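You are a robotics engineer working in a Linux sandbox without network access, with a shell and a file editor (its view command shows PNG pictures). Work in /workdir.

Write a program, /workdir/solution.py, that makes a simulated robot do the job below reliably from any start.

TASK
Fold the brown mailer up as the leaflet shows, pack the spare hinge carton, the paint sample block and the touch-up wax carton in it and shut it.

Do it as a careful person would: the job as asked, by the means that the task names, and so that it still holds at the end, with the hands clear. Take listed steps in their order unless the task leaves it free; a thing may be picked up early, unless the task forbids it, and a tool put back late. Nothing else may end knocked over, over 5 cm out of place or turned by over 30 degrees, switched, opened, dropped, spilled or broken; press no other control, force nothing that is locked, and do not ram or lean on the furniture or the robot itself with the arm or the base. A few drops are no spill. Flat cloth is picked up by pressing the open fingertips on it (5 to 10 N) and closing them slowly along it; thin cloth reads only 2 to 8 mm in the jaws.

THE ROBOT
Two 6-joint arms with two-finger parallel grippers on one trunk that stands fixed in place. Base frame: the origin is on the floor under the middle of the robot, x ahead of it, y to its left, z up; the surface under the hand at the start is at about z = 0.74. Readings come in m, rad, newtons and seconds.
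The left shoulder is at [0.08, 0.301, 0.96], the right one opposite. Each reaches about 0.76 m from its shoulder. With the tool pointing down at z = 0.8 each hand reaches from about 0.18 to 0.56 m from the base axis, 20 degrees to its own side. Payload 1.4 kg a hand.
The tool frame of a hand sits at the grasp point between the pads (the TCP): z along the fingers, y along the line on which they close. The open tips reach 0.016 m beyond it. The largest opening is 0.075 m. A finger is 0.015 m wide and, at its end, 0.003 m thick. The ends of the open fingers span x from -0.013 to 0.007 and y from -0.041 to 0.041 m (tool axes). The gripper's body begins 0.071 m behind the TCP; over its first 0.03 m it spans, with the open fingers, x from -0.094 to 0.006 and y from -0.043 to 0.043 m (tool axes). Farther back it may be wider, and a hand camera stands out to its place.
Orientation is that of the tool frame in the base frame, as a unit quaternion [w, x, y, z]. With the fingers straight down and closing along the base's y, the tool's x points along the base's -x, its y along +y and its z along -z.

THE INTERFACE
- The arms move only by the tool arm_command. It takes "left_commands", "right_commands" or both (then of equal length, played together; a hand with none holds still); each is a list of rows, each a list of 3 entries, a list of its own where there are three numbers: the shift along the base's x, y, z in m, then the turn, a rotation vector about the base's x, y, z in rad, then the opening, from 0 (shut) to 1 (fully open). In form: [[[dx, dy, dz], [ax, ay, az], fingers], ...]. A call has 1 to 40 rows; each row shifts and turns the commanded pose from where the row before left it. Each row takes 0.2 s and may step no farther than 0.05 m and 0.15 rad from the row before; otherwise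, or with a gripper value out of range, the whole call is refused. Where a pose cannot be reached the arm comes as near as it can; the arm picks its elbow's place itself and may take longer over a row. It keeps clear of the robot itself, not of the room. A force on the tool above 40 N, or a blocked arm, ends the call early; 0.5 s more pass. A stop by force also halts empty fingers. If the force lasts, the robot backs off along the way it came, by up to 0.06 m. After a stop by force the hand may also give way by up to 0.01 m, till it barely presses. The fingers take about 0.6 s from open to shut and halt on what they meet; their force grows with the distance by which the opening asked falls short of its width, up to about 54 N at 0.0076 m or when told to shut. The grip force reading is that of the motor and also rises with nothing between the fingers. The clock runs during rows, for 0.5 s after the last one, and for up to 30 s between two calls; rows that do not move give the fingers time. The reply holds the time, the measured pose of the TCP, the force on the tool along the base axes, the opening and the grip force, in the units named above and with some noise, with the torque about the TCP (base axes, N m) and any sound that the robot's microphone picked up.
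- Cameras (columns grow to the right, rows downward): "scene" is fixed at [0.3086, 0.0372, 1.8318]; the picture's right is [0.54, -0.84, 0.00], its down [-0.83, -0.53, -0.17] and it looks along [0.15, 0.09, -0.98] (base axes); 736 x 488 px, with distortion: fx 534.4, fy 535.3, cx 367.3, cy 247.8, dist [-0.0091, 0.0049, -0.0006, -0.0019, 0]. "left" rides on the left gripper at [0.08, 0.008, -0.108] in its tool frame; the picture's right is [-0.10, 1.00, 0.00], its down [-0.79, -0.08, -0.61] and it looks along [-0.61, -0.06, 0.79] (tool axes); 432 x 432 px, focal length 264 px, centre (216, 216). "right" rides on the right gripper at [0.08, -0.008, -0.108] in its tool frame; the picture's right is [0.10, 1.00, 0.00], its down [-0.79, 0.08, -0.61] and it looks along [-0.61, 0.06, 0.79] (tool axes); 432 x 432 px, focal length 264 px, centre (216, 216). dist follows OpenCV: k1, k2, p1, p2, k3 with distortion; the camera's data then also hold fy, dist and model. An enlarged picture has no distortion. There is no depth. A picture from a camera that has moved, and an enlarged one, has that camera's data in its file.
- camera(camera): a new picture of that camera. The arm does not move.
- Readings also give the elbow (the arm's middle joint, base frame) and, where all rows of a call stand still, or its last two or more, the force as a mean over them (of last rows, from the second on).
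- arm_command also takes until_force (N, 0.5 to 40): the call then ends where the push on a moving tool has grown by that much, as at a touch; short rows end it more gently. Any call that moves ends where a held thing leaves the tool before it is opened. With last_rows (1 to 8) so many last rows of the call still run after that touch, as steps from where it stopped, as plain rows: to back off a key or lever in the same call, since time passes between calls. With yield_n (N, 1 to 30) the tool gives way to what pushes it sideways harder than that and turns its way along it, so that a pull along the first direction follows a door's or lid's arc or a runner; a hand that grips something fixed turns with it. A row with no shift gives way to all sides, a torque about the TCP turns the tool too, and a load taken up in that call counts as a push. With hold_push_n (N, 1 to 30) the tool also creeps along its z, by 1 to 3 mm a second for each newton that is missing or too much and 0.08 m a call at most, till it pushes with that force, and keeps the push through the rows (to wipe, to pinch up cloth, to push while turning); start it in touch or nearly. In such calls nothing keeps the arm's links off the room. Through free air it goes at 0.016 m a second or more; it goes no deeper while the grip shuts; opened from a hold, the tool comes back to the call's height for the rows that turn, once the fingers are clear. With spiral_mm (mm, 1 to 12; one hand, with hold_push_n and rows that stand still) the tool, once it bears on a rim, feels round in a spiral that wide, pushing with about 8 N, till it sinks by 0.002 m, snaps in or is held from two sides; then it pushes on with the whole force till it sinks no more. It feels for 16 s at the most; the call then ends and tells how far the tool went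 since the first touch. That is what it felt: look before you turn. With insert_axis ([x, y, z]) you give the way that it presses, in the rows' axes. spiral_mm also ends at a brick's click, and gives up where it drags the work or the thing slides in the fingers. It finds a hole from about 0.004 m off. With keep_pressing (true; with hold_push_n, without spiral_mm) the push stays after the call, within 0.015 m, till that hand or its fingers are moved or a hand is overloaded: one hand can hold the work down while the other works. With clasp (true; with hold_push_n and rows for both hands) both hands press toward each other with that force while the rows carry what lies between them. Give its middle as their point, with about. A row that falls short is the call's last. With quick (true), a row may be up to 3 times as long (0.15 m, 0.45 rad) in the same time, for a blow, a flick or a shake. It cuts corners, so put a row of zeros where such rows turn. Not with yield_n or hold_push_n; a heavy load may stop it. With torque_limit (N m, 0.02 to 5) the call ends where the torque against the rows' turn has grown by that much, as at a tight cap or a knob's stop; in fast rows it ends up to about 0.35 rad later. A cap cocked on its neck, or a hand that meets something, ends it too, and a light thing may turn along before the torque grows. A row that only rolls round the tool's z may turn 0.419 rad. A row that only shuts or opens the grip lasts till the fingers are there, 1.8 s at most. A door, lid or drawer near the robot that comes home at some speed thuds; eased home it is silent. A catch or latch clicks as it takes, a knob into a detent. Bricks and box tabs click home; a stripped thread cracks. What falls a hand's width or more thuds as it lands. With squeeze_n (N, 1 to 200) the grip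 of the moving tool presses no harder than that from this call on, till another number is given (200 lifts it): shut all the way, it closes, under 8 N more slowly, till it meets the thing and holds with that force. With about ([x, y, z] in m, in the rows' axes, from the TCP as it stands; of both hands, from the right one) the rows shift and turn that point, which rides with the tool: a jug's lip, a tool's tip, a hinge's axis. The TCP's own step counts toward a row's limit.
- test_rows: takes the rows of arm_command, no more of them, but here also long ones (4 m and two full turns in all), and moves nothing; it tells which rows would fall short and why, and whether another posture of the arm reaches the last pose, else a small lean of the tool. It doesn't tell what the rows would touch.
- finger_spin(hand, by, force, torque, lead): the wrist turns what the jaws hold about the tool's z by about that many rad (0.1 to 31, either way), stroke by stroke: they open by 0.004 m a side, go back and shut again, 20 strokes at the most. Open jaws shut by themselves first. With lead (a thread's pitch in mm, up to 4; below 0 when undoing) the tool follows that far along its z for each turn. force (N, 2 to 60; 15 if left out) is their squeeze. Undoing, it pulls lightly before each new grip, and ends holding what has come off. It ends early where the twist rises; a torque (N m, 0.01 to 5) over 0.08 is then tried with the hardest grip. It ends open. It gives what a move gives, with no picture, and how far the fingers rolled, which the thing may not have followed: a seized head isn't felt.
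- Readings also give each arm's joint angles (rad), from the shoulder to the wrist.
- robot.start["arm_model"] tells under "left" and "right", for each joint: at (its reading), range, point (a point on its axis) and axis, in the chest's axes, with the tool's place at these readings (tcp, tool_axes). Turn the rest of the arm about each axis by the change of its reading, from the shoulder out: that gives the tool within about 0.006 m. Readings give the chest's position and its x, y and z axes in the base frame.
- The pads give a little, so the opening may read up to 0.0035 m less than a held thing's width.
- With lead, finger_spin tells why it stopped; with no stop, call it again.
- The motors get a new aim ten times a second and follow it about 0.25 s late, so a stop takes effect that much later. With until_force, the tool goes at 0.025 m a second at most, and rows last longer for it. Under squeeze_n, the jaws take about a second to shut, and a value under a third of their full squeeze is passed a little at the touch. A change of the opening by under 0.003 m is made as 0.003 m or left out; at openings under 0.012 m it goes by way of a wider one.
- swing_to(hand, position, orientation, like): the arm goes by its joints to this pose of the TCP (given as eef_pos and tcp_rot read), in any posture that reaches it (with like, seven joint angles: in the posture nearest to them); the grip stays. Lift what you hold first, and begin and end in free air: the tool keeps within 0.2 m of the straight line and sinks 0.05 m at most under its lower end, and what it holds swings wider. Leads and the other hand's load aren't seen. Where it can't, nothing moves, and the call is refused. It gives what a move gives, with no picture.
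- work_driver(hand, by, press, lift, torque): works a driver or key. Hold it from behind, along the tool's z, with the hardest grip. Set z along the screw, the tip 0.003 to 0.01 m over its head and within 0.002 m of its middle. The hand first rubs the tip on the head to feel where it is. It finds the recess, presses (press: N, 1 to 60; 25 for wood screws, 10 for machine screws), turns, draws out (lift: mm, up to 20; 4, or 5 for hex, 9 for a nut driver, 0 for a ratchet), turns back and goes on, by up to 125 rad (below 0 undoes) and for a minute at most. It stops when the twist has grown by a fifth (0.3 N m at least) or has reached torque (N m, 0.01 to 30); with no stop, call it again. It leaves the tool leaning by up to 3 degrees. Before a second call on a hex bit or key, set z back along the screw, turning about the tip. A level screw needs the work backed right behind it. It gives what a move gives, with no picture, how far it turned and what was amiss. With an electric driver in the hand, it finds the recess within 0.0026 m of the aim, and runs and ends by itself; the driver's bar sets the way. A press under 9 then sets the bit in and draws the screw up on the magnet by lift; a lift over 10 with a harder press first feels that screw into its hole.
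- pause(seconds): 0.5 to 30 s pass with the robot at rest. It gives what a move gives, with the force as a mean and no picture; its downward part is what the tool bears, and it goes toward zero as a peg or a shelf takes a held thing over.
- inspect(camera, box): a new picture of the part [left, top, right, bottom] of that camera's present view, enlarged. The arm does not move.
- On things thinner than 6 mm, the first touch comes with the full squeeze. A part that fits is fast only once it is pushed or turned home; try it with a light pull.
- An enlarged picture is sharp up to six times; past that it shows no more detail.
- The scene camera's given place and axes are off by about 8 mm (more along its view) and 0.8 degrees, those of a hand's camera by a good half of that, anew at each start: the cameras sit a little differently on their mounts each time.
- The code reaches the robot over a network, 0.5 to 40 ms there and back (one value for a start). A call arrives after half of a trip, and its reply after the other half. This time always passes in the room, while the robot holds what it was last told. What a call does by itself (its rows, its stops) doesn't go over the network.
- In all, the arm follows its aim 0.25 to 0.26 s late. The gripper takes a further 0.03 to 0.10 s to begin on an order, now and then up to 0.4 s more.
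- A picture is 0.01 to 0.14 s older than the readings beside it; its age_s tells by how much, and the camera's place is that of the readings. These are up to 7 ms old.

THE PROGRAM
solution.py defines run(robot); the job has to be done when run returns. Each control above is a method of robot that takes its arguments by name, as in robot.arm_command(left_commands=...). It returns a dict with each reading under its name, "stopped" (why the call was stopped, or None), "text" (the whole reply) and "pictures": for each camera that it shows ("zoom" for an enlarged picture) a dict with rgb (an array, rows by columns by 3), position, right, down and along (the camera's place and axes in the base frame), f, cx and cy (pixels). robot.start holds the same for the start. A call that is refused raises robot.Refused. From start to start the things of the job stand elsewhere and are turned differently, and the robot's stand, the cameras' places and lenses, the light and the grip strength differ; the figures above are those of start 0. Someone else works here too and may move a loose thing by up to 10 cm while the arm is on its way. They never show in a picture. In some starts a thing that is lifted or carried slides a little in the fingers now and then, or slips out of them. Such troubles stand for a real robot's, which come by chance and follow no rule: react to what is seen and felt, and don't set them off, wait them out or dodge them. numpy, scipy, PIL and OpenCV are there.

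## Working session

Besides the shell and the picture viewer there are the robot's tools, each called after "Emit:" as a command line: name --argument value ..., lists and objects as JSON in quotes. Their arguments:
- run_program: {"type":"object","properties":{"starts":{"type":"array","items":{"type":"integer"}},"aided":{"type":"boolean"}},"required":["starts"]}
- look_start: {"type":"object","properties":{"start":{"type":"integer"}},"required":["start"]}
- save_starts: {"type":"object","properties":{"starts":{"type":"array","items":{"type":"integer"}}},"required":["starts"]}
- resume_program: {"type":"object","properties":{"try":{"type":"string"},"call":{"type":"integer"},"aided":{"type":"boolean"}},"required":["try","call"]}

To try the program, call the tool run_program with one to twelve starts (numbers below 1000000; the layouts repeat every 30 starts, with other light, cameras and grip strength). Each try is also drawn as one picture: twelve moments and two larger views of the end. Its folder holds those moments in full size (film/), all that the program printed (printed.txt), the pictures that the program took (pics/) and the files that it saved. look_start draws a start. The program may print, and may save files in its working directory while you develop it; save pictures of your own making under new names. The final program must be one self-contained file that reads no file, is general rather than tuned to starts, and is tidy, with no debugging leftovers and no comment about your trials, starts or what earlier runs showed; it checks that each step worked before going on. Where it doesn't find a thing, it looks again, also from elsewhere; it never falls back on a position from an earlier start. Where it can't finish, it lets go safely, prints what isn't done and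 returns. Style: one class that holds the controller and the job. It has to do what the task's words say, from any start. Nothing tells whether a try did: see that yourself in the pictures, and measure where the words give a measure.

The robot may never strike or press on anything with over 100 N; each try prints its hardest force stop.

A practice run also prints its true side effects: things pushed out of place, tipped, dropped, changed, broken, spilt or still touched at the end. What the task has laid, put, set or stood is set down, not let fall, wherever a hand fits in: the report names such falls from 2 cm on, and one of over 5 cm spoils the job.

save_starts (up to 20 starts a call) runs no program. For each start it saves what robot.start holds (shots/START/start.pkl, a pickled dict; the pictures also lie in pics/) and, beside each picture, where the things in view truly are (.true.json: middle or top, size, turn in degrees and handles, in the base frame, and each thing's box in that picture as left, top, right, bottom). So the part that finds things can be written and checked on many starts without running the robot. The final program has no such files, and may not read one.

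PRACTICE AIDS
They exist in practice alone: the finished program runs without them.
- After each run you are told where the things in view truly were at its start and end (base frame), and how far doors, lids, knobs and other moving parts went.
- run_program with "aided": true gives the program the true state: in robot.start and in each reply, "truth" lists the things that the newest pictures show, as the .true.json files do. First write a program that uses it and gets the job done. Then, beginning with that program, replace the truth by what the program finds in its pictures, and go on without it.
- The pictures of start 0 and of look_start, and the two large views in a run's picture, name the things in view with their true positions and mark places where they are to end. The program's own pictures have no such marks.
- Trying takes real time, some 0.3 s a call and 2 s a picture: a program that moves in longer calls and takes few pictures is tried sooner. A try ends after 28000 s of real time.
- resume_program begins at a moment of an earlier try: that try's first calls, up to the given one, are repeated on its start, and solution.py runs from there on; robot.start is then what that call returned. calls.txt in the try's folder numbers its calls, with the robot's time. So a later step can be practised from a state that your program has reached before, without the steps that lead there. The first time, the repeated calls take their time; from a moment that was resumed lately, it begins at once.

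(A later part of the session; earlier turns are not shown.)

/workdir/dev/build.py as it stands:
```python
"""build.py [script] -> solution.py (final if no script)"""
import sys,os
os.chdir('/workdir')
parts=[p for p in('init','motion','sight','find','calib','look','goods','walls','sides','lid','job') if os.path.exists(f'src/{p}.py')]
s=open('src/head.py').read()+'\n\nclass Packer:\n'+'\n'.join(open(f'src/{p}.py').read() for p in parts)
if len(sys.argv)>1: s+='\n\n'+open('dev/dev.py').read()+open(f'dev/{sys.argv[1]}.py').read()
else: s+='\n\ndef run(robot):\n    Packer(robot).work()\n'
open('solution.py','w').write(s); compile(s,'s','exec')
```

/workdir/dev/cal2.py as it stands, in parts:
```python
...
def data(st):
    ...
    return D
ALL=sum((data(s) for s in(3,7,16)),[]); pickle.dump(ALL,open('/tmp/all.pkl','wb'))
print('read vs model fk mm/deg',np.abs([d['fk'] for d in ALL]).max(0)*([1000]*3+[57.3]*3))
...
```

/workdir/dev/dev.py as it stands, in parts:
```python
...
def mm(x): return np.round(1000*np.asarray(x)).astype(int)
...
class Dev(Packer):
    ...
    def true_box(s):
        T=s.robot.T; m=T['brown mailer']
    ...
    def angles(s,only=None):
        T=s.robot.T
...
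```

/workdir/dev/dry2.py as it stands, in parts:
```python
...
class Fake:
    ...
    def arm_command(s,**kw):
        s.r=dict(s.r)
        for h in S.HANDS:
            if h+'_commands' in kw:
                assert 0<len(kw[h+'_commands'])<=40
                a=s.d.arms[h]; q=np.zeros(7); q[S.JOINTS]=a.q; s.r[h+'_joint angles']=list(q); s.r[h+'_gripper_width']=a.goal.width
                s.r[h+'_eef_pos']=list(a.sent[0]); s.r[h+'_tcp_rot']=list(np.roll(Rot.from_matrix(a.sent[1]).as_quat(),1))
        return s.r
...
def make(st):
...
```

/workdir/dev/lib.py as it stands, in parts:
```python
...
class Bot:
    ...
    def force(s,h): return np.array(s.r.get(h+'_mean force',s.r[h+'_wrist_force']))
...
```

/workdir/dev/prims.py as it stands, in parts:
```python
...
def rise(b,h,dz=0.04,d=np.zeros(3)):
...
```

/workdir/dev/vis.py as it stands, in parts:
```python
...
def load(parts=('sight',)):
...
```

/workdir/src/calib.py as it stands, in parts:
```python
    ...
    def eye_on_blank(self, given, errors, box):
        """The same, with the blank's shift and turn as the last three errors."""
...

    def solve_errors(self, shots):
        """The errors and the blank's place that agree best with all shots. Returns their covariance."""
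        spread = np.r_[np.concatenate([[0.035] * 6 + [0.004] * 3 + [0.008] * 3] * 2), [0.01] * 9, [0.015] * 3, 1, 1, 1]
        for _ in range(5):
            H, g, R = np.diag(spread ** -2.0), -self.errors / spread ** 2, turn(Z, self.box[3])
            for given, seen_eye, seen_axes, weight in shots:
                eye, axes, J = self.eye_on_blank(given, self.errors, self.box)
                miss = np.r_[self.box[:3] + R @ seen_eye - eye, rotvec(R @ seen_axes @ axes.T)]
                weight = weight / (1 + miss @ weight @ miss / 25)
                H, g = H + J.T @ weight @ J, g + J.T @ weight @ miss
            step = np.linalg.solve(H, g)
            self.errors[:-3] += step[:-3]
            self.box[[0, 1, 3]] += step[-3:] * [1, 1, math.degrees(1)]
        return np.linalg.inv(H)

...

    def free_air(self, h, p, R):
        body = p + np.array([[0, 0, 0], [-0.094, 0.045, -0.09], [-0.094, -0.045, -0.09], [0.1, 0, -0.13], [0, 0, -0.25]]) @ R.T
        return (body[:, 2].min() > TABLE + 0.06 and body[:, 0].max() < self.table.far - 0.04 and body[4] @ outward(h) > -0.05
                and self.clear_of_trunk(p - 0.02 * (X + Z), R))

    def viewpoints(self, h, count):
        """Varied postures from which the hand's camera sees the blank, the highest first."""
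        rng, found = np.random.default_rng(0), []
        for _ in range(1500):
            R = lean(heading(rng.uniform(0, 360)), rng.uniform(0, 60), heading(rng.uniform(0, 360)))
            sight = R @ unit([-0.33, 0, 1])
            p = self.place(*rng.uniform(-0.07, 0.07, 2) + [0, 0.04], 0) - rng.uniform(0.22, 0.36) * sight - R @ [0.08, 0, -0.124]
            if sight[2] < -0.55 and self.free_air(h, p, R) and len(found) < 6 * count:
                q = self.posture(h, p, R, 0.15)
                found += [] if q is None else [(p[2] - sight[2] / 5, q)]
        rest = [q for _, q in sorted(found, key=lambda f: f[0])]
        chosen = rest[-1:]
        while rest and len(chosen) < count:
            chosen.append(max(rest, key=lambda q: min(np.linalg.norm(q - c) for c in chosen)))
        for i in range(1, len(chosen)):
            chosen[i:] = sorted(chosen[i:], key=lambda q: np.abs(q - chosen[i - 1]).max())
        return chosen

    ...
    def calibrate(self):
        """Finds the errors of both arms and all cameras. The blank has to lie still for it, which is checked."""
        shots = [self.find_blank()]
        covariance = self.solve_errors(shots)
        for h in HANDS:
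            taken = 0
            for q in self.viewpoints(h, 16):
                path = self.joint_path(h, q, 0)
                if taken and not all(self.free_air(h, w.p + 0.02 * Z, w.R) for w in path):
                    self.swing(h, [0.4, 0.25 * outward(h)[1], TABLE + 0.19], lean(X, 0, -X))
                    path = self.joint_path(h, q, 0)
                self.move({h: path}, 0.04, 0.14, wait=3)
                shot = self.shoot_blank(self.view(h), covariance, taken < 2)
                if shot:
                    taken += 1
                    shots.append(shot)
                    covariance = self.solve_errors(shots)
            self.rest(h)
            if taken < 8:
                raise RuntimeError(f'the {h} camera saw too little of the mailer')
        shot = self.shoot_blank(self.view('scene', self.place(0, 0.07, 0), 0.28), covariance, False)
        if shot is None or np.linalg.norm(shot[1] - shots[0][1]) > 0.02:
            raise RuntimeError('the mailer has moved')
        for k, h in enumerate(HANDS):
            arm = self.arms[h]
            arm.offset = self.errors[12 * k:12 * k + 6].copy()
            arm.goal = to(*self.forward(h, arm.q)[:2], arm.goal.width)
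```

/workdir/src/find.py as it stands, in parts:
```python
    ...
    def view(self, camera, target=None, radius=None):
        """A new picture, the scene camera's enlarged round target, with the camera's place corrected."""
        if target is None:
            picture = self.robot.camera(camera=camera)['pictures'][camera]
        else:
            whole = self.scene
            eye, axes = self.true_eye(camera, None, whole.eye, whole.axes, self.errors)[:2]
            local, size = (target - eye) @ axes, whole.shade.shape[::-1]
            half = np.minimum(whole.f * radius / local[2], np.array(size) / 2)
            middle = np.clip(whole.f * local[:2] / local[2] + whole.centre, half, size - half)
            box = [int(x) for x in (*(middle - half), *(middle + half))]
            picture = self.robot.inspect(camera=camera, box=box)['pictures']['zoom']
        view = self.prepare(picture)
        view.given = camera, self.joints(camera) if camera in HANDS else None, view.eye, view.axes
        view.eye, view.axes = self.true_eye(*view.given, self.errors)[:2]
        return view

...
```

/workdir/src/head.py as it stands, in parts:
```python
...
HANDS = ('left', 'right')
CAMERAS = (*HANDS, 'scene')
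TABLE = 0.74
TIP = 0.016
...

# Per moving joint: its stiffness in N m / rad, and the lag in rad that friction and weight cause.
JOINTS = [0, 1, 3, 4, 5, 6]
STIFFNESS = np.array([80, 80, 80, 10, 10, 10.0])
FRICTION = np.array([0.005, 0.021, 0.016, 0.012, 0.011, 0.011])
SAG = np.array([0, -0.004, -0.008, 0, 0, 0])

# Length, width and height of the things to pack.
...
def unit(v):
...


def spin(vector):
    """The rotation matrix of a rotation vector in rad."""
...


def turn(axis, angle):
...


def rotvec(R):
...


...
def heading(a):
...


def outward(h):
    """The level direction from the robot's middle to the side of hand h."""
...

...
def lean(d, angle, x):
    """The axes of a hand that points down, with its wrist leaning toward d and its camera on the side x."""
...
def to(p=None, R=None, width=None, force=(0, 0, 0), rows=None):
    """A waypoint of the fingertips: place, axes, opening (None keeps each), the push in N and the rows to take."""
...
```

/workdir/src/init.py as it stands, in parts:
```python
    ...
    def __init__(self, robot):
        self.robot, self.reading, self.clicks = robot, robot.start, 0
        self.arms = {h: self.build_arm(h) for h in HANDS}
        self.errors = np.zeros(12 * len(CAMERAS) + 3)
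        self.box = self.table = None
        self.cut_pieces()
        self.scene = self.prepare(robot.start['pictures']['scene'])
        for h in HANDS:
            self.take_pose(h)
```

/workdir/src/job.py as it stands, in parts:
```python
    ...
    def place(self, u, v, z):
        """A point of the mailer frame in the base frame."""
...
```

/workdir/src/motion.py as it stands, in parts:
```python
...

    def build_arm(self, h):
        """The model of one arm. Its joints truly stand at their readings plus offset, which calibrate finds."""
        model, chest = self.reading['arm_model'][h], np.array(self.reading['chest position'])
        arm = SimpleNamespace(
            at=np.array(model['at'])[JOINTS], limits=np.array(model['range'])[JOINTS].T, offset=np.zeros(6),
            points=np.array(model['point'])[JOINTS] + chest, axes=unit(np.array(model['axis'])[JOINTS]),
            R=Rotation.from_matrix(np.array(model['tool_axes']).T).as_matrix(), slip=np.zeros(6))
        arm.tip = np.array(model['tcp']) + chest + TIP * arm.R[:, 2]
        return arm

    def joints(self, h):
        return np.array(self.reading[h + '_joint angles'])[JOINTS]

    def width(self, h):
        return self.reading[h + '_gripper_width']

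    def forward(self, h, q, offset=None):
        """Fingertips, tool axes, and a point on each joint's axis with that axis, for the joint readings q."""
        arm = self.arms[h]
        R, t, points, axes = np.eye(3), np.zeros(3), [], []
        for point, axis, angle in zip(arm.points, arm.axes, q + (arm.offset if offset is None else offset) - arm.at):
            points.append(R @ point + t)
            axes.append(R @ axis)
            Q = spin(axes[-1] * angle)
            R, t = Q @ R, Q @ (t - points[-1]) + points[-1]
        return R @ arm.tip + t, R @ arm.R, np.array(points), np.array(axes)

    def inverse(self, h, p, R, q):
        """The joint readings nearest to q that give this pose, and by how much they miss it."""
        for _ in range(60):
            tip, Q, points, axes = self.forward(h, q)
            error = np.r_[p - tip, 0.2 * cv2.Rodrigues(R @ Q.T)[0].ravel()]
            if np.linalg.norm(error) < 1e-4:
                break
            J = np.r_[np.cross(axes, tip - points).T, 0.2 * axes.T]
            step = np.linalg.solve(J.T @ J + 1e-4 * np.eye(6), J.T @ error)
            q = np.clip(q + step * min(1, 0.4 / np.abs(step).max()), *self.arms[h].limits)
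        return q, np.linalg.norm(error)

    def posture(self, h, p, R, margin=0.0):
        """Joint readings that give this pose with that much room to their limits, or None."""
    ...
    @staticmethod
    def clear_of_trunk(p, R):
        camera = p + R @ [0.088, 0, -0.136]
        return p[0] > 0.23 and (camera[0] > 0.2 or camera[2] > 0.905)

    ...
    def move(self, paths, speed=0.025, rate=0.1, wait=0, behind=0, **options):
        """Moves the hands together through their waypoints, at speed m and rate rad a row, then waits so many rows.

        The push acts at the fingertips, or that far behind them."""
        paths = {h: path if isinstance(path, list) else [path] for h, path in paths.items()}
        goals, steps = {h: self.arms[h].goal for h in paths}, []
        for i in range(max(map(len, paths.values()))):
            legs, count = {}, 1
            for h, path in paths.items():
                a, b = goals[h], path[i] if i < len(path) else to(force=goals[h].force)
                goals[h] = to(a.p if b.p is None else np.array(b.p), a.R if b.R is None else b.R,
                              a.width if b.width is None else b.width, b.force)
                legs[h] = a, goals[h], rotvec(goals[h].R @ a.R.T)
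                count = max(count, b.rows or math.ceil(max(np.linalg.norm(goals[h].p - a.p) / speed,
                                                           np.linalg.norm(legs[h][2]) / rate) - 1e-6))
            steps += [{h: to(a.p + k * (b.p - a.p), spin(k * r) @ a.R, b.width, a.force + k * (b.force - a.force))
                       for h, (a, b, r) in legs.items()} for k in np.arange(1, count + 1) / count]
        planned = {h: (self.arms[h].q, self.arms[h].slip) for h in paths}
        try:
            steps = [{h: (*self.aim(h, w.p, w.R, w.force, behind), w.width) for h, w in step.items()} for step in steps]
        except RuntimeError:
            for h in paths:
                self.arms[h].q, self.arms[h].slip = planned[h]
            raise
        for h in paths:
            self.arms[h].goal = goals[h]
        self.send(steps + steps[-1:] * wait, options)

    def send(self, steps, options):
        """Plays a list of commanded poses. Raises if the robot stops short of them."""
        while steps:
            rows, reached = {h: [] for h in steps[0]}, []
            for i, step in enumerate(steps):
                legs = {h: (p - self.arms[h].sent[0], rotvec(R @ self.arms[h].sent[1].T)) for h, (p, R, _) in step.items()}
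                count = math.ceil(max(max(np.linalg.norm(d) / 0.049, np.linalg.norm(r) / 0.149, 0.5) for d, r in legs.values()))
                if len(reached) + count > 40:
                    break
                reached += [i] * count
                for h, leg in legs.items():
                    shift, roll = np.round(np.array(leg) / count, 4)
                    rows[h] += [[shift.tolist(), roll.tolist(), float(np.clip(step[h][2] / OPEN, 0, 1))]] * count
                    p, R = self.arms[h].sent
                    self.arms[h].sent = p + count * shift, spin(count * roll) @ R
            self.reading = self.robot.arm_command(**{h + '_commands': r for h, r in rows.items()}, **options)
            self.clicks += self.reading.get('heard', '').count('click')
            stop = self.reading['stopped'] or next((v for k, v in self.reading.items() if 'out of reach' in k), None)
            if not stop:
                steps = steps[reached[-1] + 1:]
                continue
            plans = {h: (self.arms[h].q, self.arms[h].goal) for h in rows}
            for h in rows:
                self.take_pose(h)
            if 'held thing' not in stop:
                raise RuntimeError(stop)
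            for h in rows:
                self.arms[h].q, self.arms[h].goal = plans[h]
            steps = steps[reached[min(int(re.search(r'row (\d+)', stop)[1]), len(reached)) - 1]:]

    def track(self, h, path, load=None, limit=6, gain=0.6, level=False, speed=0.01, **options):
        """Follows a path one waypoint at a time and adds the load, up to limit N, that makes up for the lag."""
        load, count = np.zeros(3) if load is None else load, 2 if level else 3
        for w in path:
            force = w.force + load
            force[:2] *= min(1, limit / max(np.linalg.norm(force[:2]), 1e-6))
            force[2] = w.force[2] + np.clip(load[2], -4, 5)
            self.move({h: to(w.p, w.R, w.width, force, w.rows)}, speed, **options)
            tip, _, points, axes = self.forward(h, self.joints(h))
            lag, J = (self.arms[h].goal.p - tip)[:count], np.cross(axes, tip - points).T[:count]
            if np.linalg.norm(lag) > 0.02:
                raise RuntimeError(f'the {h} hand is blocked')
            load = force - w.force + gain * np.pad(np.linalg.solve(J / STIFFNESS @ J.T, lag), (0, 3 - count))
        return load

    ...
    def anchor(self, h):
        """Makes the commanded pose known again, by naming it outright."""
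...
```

View /tmp/a.png

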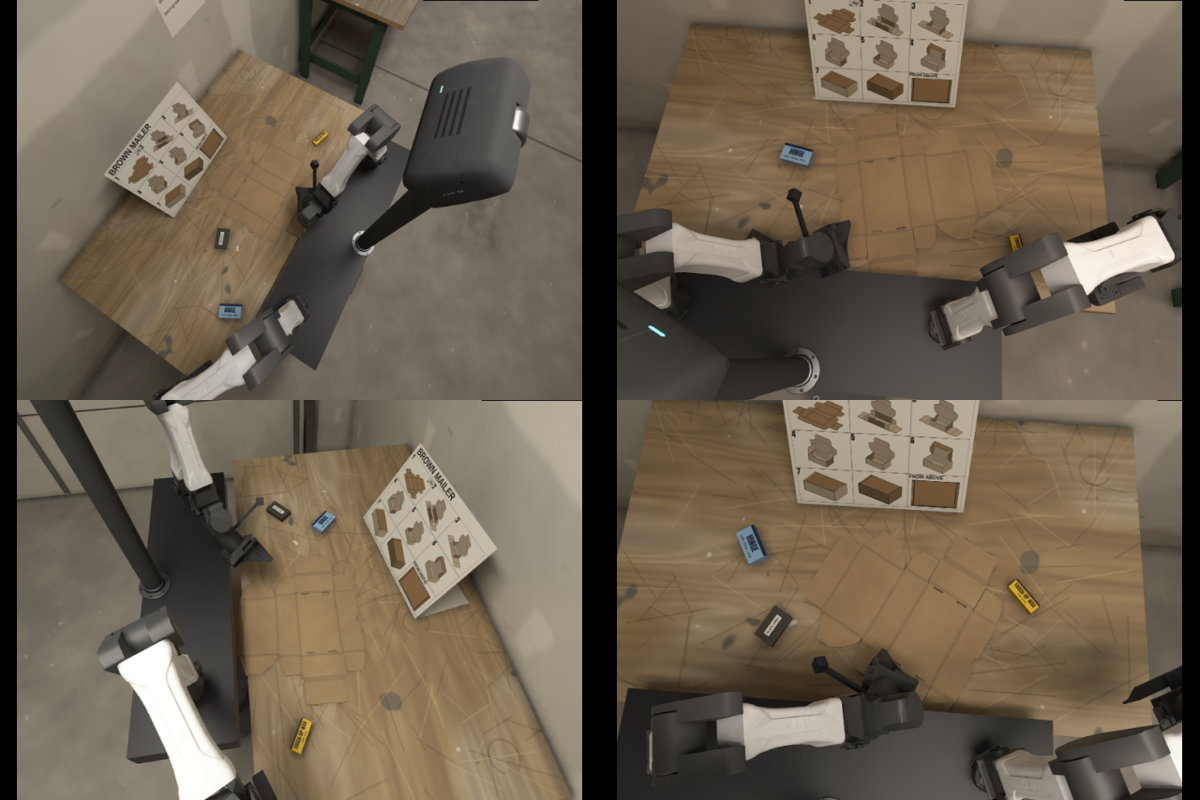

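```bash
cd /workdir/dev; ls /tmp/all.pkl; cat > t5.py <<'E'
from dry2 import *
def rows(run,st):
    d=make(st); D=pickle.load(open(f'/workdir/runs/{run}_start{st}/data.pkl','rb')); box=d.true_box(); R=S.turn(S.Z,box[3]); out=[]
    for x in D:
        if not x['shot'] or x['given'][0]=='scene': continue
        g,e,a,w=x['shot']; eye,axes,J=d.eye_on_blank(g,d.errors,box); y=np.r_[box[:3]+R@e-eye,S.rotvec(R@a@axes.T)]
        p,Rt,P,Ax=d.forward(g[0],g[1]); k=12*S.HANDS.index(g[0]); gr=lambda x:np.cross(Ax,x-P)@[0,0,-9.81]
        tau=np.array([gr(p+Rt@[-0.04,0,-0.1]),gr(P[3])*(np.arange(6)<3),gr(P[2])*(np.arange(6)<2)])
        out.append(dict(st=st,h=g[0],y=y,W=w,J=J[:,k:k+6],M=J[:,k+6:k+12],B=J[:,-3:],tau=tau,q=g[1],slip=x['slip'],eye=eye,P=P,Ax=Ax,tip=p))
    return out
ALL=sum((rows(116,s) for s in(17,19)),[])
for d in pickle.load(open('/tmp/all.pkl','rb')):
    ALL.append(dict(st=d['st'],h=d['h'],y=d['y'],W=np.linalg.inv(d['C']+np.diag([0.0005**2]*3+[0.002**2]*3)),J=d['J'],M=d['M'],B=-d['B'],tau=d['tau'][:3],q=d['q'],slip=np.sign(d['dq'])))
def solve(name,feat,prior,show=()):
    cols={}; rows=[]
    for d in ALL:
        f={('b',d['st'],d['h'],j):d['J'][:,j] for j in range(6)}
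        f.update({('m' if j<3 else 'mr',d['st'],d['h'],j):d['M'][:,j] for j in range(6)}); f.update({('box',d['st'],j):d['B'][:,j] for j in range(3)})
        f.update(feat(d)); rows.append(f)
        for k in f: cols.setdefault(k,len(cols))
    sg=np.array([prior[k[0]] for k in cols]); As=[]
    for f in rows:
        A=np.zeros((6,len(cols)))
        for k,x in f.items(): A[:,cols[k]]=x
        As.append(A)
    wt=np.ones(len(ALL))
    for _ in range(3):
        H=np.diag(1/sg**2)+sum(w*A.T@d['W']@A for w,d,A in zip(wt,ALL,As)); x=np.linalg.solve(H,sum(w*A.T@d['W']@d['y'] for w,d,A in zip(wt,ALL,As)))
        chi=np.array([(d['y']-A@x)@d['W']@(d['y']-A@x) for d,A in zip(ALL,As)]); wt=1/(1+chi/25)
    G={}
    for k,i in cols.items(): G.setdefault(k[:-1],[]).append(x[i]*1000)
    print(name,'chi med %.1f mean %.1f'%(np.median(chi),chi.mean()),*[np.round(a).astype(int) for k,a in G.items() if k[0]=='box'])
    for k,a in G.items():
        if k[0] in show: print('   ',k,np.round(a,1))
P={'b':0.035,'m':0.004,'mr':0.008,'box':0.05,'g':0.1,'gs':0.02,'d':0.02,'sc':0.03,'z':0.01,'base':0.01,'sin':0.02}
T=lambda d:d['tau'].T@[0.8,0.7,0.8]
solve('plain',lambda d:{},P)
solve('fixed',lambda d:{},{**P,'box':0.0005})
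G=lambda d:{('g',j):d['J'][:,j]*T(d)[j] for j in range(1,6)}
solve('grav',G,P,('g',))
GS=lambda d:{('gs',d['st'],d['h'],j):d['J'][:,j]*T(d)[j]/(1,4,2,0.5,0.5,0.3)[j] for j in range(1,6)}
solve('grav per arm',GS,P)
solve('backlash',lambda d:{('d',j):d['J'][:,j]*d['slip'][j] for j in range(6)},P,('d',))
solve('scale',lambda d:{('sc',d['st'],d['h'],j):d['J'][:,j]*(d['q'][j]-[0,.6,1.3,.8,1.5,0][j]) for j in range(6)},P)
solve('z',lambda d:{('z',d['st'],0):np.eye(6)[2]},P,('z',))
solve('base',lambda d:{('base',d['st'],d['h'],j):np.eye(6)[j] for j in range(3)},P)
E
python3 t5.py
```

```text
/tmp/all.pkl
plain chi med 13.7 mean 16.7 [ 10 -10 -17] [-7  9 18] [  8  -7 -22] [ -6  -3 -23] [ -8  -9 -27]
fixed chi med 19.8 mean 31.1 [ 4 -1 -1] [-3  1  1] [ 3  0 -1] [-1  2 -2] [-2 -1 -1]
grav chi med 11.4 mean 14.3 [ 10 -10 -17] [-8  8 18] [  8  -7 -24] [ -6  -3 -22] [ -8 -10 -28]
    ('g',) [  1.2   1.3  14.5   5.3 -37.4]
grav per arm chi med 10.0 mean 13.4 [  9 -10 -17] [-7  8 18] [  8  -7 -23] [ -6  -3 -22] [ -8 -10 -28]
backlash chi med 11.1 mean 13.7 [ 11 -10 -17] [-7  9 19] [  9  -7 -23] [ -4  -3 -24] [ -7 -10 -27]
    ('d',) [-2.4 -0.9 -0.4 -1.5 -1.3 -1. ]
scale chi med 11.0 mean 13.9 [  9 -10 -18] [-7  8 17] [  9  -9 -27] [ -5  -1 -20] [ -9 -10 -30]
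z chi med 13.1 mean 16.3 [ 11 -10 -17] [-7  9 18] [  8  -7 -22] [ -6  -3 -22] [ -9  -9 -26]
    ('z', 17) [3.2]
    ('z', 19) [0.4]
    ('z', 3) [0.3]
    ('z', 7) [-2.1]
    ('z', 16) [-2.7]
base chi med 12.7 mean 15.7 [11 -4 -6] [-7  6 13] [  8  -3 -13] [ -5   0 -14] [ -7  -4 -12]
```

```bash
cd /workdir/dev; python3 - <<'E'
s=open('t5.py').read(); i=s.index("solve('plain'")
s=s[:i].replace("q=d['q'],slip","q=d['q'],eye=d['eye'],slip").replace("for d in pickle.load(open('/tmp/all.pkl','rb')):\n","for d in pickle.load(open('/tmp/all.pkl','rb')):\n    d['eye']=np.array([d['B'][1,2]+0.43,-d['B'][0,2]-0.05,0.97])\n")+'''
TL=lambda d:{('z',d['st'],0):np.eye(6)[2],**{('tilt',d['st'],j):np.r_[np.cross(a,d['eye']-[0.43,0,0.74]),a] for j,a in enumerate(np.eye(3)[:2])}}
P['tilt']=0.02
solve('tilt',TL,P,('z','tilt'))
solve('all',lambda d:{**TL(d),**{('g',j):d['J'][:,j]*T(d)[j] for j in range(1,6)},**{('d',j):d['J'][:,j]*d['slip'][j] for j in range(6)}},P,('g','d','z','tilt'))
'''
exec(s)
E
```

```text
tilt chi med 9.9 mean 13.1 [  9  -9 -17] [-10   9  19] [  4  -7 -23] [ -8  -1 -20] [-11  -9 -26]
    ('z', 17) [5.4]
    ('tilt', 17) [-2.5 -6.9]
    ('z', 19) [4.2]
    ('tilt', 19) [ -1.1 -14.1]
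    ('z', 3) [4.9]
    ('tilt', 3) [ -2.5 -20. ]
    ('z', 7) [0.4]
    ('tilt', 7) [ -3.8 -11.2]
    ('z', 16) [-0.5]
    ('tilt', 16) [ -1.7 -10. ]
all chi med 5.0 mean 6.8 [  7  -9 -17] [-12  10  21] [  4  -7 -24] [ -8  -2 -20] [-12  -8 -26]
    ('z', 17) [6.1]
    ('tilt', 17) [ -2.2 -14.7]
    ('g',) [  1.7   1.1  12.   15.9 -16.2]
    ('d',) [-2.4 -0.9 -0.1 -0.6 -1.2 -1.3]
    ('z', 19) [5.7]
    ('tilt', 19) [ -2.9 -20.8]
    ('z', 3) [6.]
    ('tilt', 3) [ -2.  -23.9]
    ('z', 7) [2.5]
    ('tilt', 7) [ -1.3 -14.3]
    ('z', 16) [0.7]
    ('tilt', 16) [ -3.6 -15.2]
```

```bash
cd /workdir/dev; python3 - <<'E'
s=open('t5.py').read(); i=s.index("solve('plain'")
s=s[:i].replace("q=d['q'],slip","q=d['q'],eye=d['eye'],slip").replace("for d in pickle.load(open('/tmp/all.pkl','rb')):\n","DD=make(3)\nfor d in pickle.load(open('/tmp/all.pkl','rb')):\n    p,R,_,_=DD.forward(d['h'],d['q']); d['eye']=p+R@[0.08,0,-0.124]\n")+'''
P.update(tilt=0.02,ct=0.05,mom=0.02,lz=0.01)
rot=lambda d,a,c:np.r_[np.cross(a,d['eye']-c),a]; I=np.eye(3); sh=lambda d:np.array([0.06,0.3 if d['h']=='left' else -0.3,0.92])
GD=lambda d:{**{('g',j):d['J'][:,j]*T(d)[j] for j in range(1,6)},**{('d',j):d['J'][:,j]*d['slip'][j] for j in range(6)}}
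solve('gd',GD,P,('g',))
solve('const',lambda d:{**GD(d),**{('ct',j):rot(d,I[j],[0,0,0.92]) for j in(0,1)},('z',0):np.eye(6)[2]},P,('g','d','ct','z'))
solve('per start',lambda d:{**GD(d),**{('tilt',d['st'],j):rot(d,I[j],[0,0,0.92]) for j in(0,1)},('z',d['st'],0):np.eye(6)[2]},P,('g','tilt','z'))
solve('per arm',lambda d:{**GD(d),**{('tilt',d['st'],d['h'],j):rot(d,I[j],sh(d)) for j in(0,1)},**{('base',d['st'],d['h'],j):np.eye(6)[j] for j in range(3)}},P,('g','tilt'))
'''
exec(s)
E
```

```text
gd chi med 8.7 mean 11.7 [ 10 -10 -17] [-7  9 19] [  9  -7 -24] [ -5  -3 -23] [ -7 -10 -28]
    ('g',) [  1.2   1.2  12.5   3.4 -95.6]
const chi med 4.6 mean 6.3 [  9  -9 -17] [-8  9 20] [  8  -7 -24] [ -6  -2 -21] [ -9  -9 -27]
    ('g',) [ 1.5  1.  11.8 17.6  0.4]
    ('d',) [-2.3 -0.9 -0.3 -0.6 -1.2 -1.4]
    ('ct',) [ -2.7 -20.8]
    ('z',) [-2.3]
per start chi med 4.1 mean 5.8 [ 10  -9 -17] [-9  9 20] [  8  -7 -24] [ -6  -3 -21] [ -9  -8 -26]
    ('g',) [ 1.5  0.8 12.  17.2 -5.7]
    ('tilt', 17) [ -2.2 -15.1]
    ('z', 17) [0.2]
    ('tilt', 19) [ -2.8 -21.1]
    ('z', 19) [-2.9]
    ('tilt', 3) [ -2.2 -28.3]
    ('z', 3) [-2.8]
    ('tilt', 7) [ -1.1 -18.2]
    ('z', 7) [-2.2]
    ('tilt', 16) [ -4.9 -18.4]
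    ('z', 16) [-4.7]
per arm chi med 3.4 mean 4.8 [10 -4 -7] [-8  7 14] [  8  -4 -14] [ -5   0 -13] [ -8  -3 -12]
    ('g',) [ 1.3  1.  12.4 17.9 -2.7]
    ('tilt', 17, 'left') [ -7.5 -18. ]
    ('tilt', 17, 'right') [  2.9 -19. ]
    ('tilt', 19, 'left') [ -1.4 -16.3]
    ('tilt', 19, 'right') [  1.4 -31. ]
    ('tilt', 3, 'right') [ -2.6 -29.8]
    ('tilt', 3, 'left') [ -1.4 -25.5]
    ('tilt', 7, 'left') [  0.8 -20.6]
    ('tilt', 7, 'right') [ -2.  -18.1]
    ('tilt', 16, 'right') [ -8.7 -18.5]
    ('tilt', 16, 'left') [ -1.6 -19.9]
```

```bash
cd /workdir
python3 - <<'E'
import re
def sub(f,*pairs):
    s=open(f).read()
    for a,b in zip(pairs[::2],pairs[1::2]):
        assert a in s,(f,a); s=s.replace(a,b)
    open(f,'w').write(s)
open('dev/ed.py','w').write('''def sub(f,*pairs):
    f='/workdir/'+f if '/' in f else f'/workdir/src/{f}.py'; s=open(f).read()
    for a,b in zip(pairs[::2],pairs[1::2]):
        assert a in s,(f,a); s=s.replace(a,b)
    open(f,'w').write(s)
def method(f,text):
    """replaces or appends the methods in text"""
    import re
    f=f'/workdir/src/{f}.py'; s=open(f).read()
    split=lambda t:re.split(r'(?m)^(?<!@staticmethod\\n)(?=    (?:def |@staticmethod|@property))',t.replace('@property\\n','@property~'))
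    name=lambda m:(re.search(r'def (\\w+)',m) or [0,0])[1]
    old=split(s)
    for m in split(text.strip('\\n')+'\\n'):
        if not name(m): continue
        i=next((i for i,o in enumerate(old) if name(o)==name(m)),None)
        if i is None: old.append(m)
        else: old[i]=m
    open(f,'w').write('\\n'.join(o.rstrip('\\n')+'\\n' for o in old if o.strip()).replace('@property~','@property\\n'))
def drop(f,*names):
    import re
    f=f'/workdir/src/{f}.py'; s=open(f).read()
    old=re.split(r'(?m)^(?<!@staticmethod\\n)(?=    (?:def |@staticmethod|@property))',s.replace('@property\\n','@property~'))
    open(f,'w').write('\\n'.join(o.rstrip('\\n')+'\\n' for o in old if o.strip() and (re.search(r'def (\\w+)',o) or [0,0])[1] not in names).replace('@property~','@property\\n'))
''')
E
cd dev; python3 - <<'E'
from ed import *
sub('head','''# Per moving joint: its stiffness in N m / rad, and the lag in rad that friction and weight cause.''','''# Per moving joint: its motor's stiffness in N m / rad and lag in rad; then what its reading misses: the play in rad,
# the droop in rad for each metre that the hand hangs out, and the share of the motor's lag that the link yields too.''',
'''FRICTION = np.array([0.005, 0.021, 0.016, 0.012, 0.011, 0.011])
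SAG = np.array([0, -0.004, -0.008, 0, 0, 0])
''','''FRICTION = np.array([0.005, 0.021, 0.017, 0.015, 0.013, 0.011])
SAG = np.array([0, 0.001, -0.005, 0, 0, 0])
PLAY = np.array([0.0023, 0.0009, 0.0003, 0.0006, 0.0012, 0.0014])
DROOP = np.array([0, 0.022, 0.014, 0.095, 0.135, 0])
YIELD = 0.1
''')
method('motion','''
    def build_arm(self, h):
        """The model of one arm; calibrate finds the offsets of its joints."""
        model, chest = self.reading['arm_model'][h], np.array(self.reading['chest position'])
        arm = SimpleNamespace(
            at=np.array(model['at'])[JOINTS], limits=np.array(model['range'])[JOINTS].T, offset=np.zeros(6),
            points=np.array(model['point'])[JOINTS] + chest, axes=unit(np.array(model['axis'])[JOINTS]),
            R=Rotation.from_matrix(np.array(model['tool_axes']).T).as_matrix(), slip=np.zeros(6))
        arm.tip = np.array(model['tcp']) + chest + TIP * arm.R[:, 2]
        return arm

    def joint_readings(self, h):
        return np.array(self.reading[h + '_joint angles'])[JOINTS]

    def bend(self, h, q):
        """How far each link stands beyond its motor when the hand touches nothing."""
        tip, R, points, axes = self.forward(h, q)
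        return DROOP * np.cross(tip + R @ [-0.04, 0, -0.1] - points, axes)[:, 2] - PLAY * self.arms[h].slip

    def joints(self, h):
        """The true joint angles."""
        arm, q = self.arms[h], self.joint_readings(h)
        return q + arm.offset + self.bend(h, q) - YIELD * (arm.pull - q)

    def forward(self, h, q, stand=None):
        """Fingertips, tool axes, and a point on each joint's axis with that axis. stand: the trunk's tilts and rise."""
        arm, stand = self.arms[h], self.stand if stand is None else stand
        R, points, axes = spin([stand[0], stand[1], 0]), [], []
        t = (0.92 + stand[2]) * Z - 0.92 * R[:, 2]
        for point, axis, angle in zip(arm.points, arm.axes, q - arm.at):
            points.append(R @ point + t)
            axes.append(R @ axis)
            Q = spin(axes[-1] * angle)
            R, t = Q @ R, Q @ (t - points[-1]) + points[-1]
        return R @ arm.tip + t, R @ arm.R, np.array(points), np.array(axes)

    def inverse(self, h, p, R, q):
        """The joint angles nearest to q that give this pose, and by how much they miss it."""
        for _ in range(60):
            tip, Q, points, axes = self.forward(h, q)
            error = np.r_[p - tip, 0.2 * cv2.Rodrigues(R @ Q.T)[0].ravel()]
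            if np.linalg.norm(error) < 1e-4:
                break
            J = np.r_[np.cross(axes, tip - points).T, 0.2 * axes.T]
            step = np.linalg.solve(J.T @ J + 1e-4 * np.eye(6), J.T @ error)
            q = np.clip(q + step * min(1, 0.4 / np.abs(step).max()), *(self.arms[h].limits + self.arms[h].offset))
        return q, np.linalg.norm(error)

    def posture(self, h, p, R, margin=0.0):
        """Joint angles that give this pose with that much room to their limits, or None."""
        arm = self.arms[h]
        low, high = arm.limits + arm.offset
        for roll in (arm.q[5], 1.5, -1.5):
            q, miss = self.inverse(h, p, R, np.r_[arm.q[:5], roll])
            if miss < 0.002 and min(*(q - low), *(high - q)) >= margin:
                return q
        return None

    def free_air(self, p, R, height):
        """Whether the hand is that high over the table, and clear of the trunk and of what stands behind the work."""
        body = p + HAND @ R.T
        trunk = (body[:, 0] < 0.21) & (np.abs(body[:, 1]) < 0.47) & (body[:, 2] < 0.94)
        return body[:, 2].min() > TABLE + height and body[:, 0].max() < self.table.far - 0.03 and not trunk.any()

    def take_pose(self, h):
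        """Goes on from where the arm is."""
        arm = self.arms[h]
        arm.pull = self.joint_readings(h)
        arm.q = self.joints(h)
        arm.goal = to(*self.forward(h, arm.q)[:2], self.width(h))
        arm.sent = (np.array(self.reading[h + '_eef_pos']),
                    Rotation.from_quat(np.roll(self.reading[h + '_tcp_rot'], -1)).as_matrix())

    def aim(self, h, p, R, force, behind):
        """The TCP pose to command so that the soft joints bring the fingertips to this pose and push with force."""
        arm = self.arms[h]
        q, miss = self.inverse(h, p, R, arm.q)
        if miss > 0.004:
            raise RuntimeError(f'the {h} hand cannot reach {np.round(p, 2)}')
        arm.slip, arm.q = np.clip(arm.slip + (q - arm.q) / 0.002, -1, 1), q
        _, _, points, axes = self.forward(h, q)
        torque = np.cross(axes, p - behind * R[:, 2] - points) @ force
        arm.pull = q - arm.offset - self.bend(h, q) + (1 + YIELD) * torque / STIFFNESS
        q = np.clip(arm.pull + FRICTION * arm.slip + SAG, arm.limits[0] + 0.003, arm.limits[1] - 0.003)
        p, R = self.forward(h, q, np.zeros(3))[:2]
        return p - TIP * R[:, 2], R
''')
drop('motion','clear_of_trunk'); drop('calib','free_air')
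sub('motion',"planned = {h: (self.arms[h].q, self.arms[h].slip) for h in paths}","before = {h: dict(vars(self.arms[h])) for h in paths}",
"self.arms[h].q, self.arms[h].slip = planned[h]","vars(self.arms[h]).update(before[h])",
"""            plans = {h: (self.arms[h].q, self.arms[h].goal) for h in rows}
""","""            plans = {h: dict(vars(self.arms[h])) for h in rows}
""","self.arms[h].q, self.arms[h].goal = plans[h]","vars(self.arms[h]).update(plans[h], sent=self.arms[h].sent)",
"np.linalg.solve(J / STIFFNESS @ J.T, lag)","np.linalg.solve(J * (1 + YIELD) / STIFFNESS @ J.T, lag)")
sub('head',"YIELD = 0.1\n","""YIELD = 0.1

# Outer points of a hand, from its fingertips: the tips, its body, its camera and the wrist.
HAND = np.array([[0, 0, 0], [-0.094, 0.05, -0.09], [-0.094, -0.05, -0.09], [0.006, 0.05, -0.09], [0.006, -0.05, -0.09],
                 [0.1, 0, -0.135], [-0.07, 0, -0.22], [-0.02, 0, -0.22]])
""")
sub('init',"np.zeros(12 * len(CAMERAS) + 3)","np.zeros(12 * len(CAMERAS) + 6)\n        self.stand = np.zeros(3)")
sub('find',"self.true_eye(camera, None, whole.eye","self.true_eye(camera, None, None, whole.eye",
"""        view.given = camera, self.joints(camera) if camera in HANDS else None, view.eye, view.axes
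""","""        read = (self.joint_readings(camera), self.joints(camera) - self.arms[camera].offset) if camera in HANDS else (0, 0)
        view.given = camera, *read, view.eye, view.axes
""")
method('calib','''
    def true_eye(self, camera, read, bent, eye, axes, errors):
        """Where a camera truly is, and how that changes with the errors.

        These are 6 of its joints and 6 of its mount for each camera, then 3 of the stand and 3 of the blank's place."""
        k = 12 * CAMERAS.index(camera)
        eye, axes = eye + axes @ errors[k + 6:k + 9], axes @ spin(errors[k + 9:k + 12])
        J = np.zeros((6, len(errors)))
        if camera in HANDS:
            p0, R0 = self.forward(camera, read, np.zeros(3))[:2]
            p, R, points, joints = self.forward(camera, bent + errors[k:k + 6], errors[-6:-3])
            eye, axes = p + R @ R0.T @ (eye - p0), R @ R0.T @ axes
            J[:, k:k + 6] = np.r_[np.cross(joints, eye - points).T, joints.T]
            J[:, -6:-3] = np.array([[*np.cross(a, eye - 0.92 * Z), *a] for a in (X, Y)] + [[*Z, 0, 0, 0]]).T
        J[:3, k + 6:k + 9] = J[3:, k + 9:k + 12] = axes
        return eye, axes, J

    def eye_on_blank(self, given, errors, box):
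        """The same, as seen from the blank."""
        eye, axes, J = self.true_eye(*given, errors)
        J[:2, -3:-1] = -np.eye(2)
        J[:, -1] = -np.r_[np.cross(Z, eye - box[:3]), Z]
        return eye, axes, J
''')
sub('calib',"""        spread = np.r_[np.concatenate([[0.035] * 6 + [0.004] * 3 + [0.008] * 3] * 2), [0.01] * 9, [0.015] * 3, 1, 1, 1]
""","""        spread = np.array(([0.03] * 6 + [0.004] * 3 + [0.008] * 3) * 2 + [0.01] * 9 + [0.015] * 3 + [0.008, 0.025, 0.004, 1, 1, 1])
""","sight[2] < -0.55 and self.free_air(h, p, R) and len","sight[2] < -0.55 and self.free_air(p, R, 0.06) and (p - 0.25 * R[:, 2]) @ outward(h) > -0.05 and len",
"self.free_air(h, w.p + 0.02 * Z, w.R)","self.free_air(w.p, w.R, 0.04)",
"""                self.move({h: path}, 0.04, 0.14, wait=3)
""","""                try:
                    self.move({h: path}, 0.04, 0.14, wait=3)
                except RuntimeError:
                    self.anchor(h)
                    continue
""",
"""        for k, h in enumerate(HANDS):
            arm = self.arms[h]
            arm.offset = self.errors[12 * k:12 * k + 6].copy()
            arm.goal = to(*self.forward(h, arm.q)[:2], arm.goal.width)
""","""        self.stand = self.errors[-6:-3].copy()
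        for k, h in enumerate(HANDS):
            self.arms[h].offset = self.errors[12 * k:12 * k + 6].copy()
            self.anchor(h)
""")
sub('dev/dry2.py',"q[S.JOINTS]=a.q;","q[S.JOINTS]=a.q-a.offset-s.d.bend(h,a.q); a.pull=q[S.JOINTS];")
E
cd ..; python3 dev/build.py n1; cd dev; python3 - <<'E'
from dry2 import *
d=make(17); D=pickle.load(open('/workdir/runs/116_start17/data.pkl','rb')); shots=[]
for x in D[:-1]:
    if x['shot']:
        g,*r=x['shot']; h=g[0]
        if h in S.HANDS: d.arms[h].slip=x['slip']; g=(h,g[1],g[1]+d.bend(h,g[1]),*g[2:])
        else: g=(h,0,0,*g[2:])
        shots.append((g,*r))
d.box=d.true_box(); C=d.solve_errors(shots); C=d.solve_errors(shots); print(S.mm(d.errors)); r=[]
for g,e,a,w in shots:
    eye,axes,J=d.eye_on_blank(g,d.errors,d.box); R=S.turn(S.Z,d.box[3]); m=np.r_[d.box[:3]+R@e-eye,S.rotvec(R@a@axes.T)]; r.append(m@w@m)
print(np.round(r).astype(int))
# grasp feasibility
for st in range(30):
    d=make(st); d.table=S.SimpleNamespace(far=1); o=[]
    for n in S.GOODS:
        T=d.robot.T[n]; h='right' if n==S.WAX else 'left'; c=np.array([*T['centre'][:2],0.746]); ok=[]
        for la in(18,8,28,0,36,-10):
            for x in(S.heading(T['yaw']),-S.heading(T['yaw'])):
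                R=S.lean(x,la,x)
                if all(d.posture(h,c+z*S.Z,R,0.06) is not None and d.free_air(c+z*S.Z,R,0) for z in(0,0.06)): ok.append(la)
        o.append(ok[0] if ok else 'NONE %.2f,%.2f/%d'%(*c[:2],T['yaw']))
    if o!=[18]*3: print(st,o)
E
```

```text
[ 19   6 -10 -59  13  18  -2  -2  -8  10   4   3 -22   4   2 -26 -11  13  -4  -2   2   7   0   4   0   0   0   0   0   0  -8  -9  12  -4  14  16  -2 -15   2   0   0   0]
[ 1  7  2  7  7  4 11  9  3  1 17  5  4  5  5  5  3  1  4  5 13  3  3  3  4  4  6 12  2  2  1  5]
4 [18, 'NONE 0.64,0.28/97', 18]
6 [18, 8, 18]
8 [18, 0, 18]
11 [18, 8, 18]
14 ['NONE 0.25,0.33/-33', 28, 18]
19 [-10, 18, 18]
21 [18, 28, 18]
23 [36, 18, 18]
24 [18, 'NONE 0.23,0.18/-112', 18]
25 [36, 18, 18]
26 [0, 18, 18]
27 [36, 18, 18]
28 [28, 18, 18]
```

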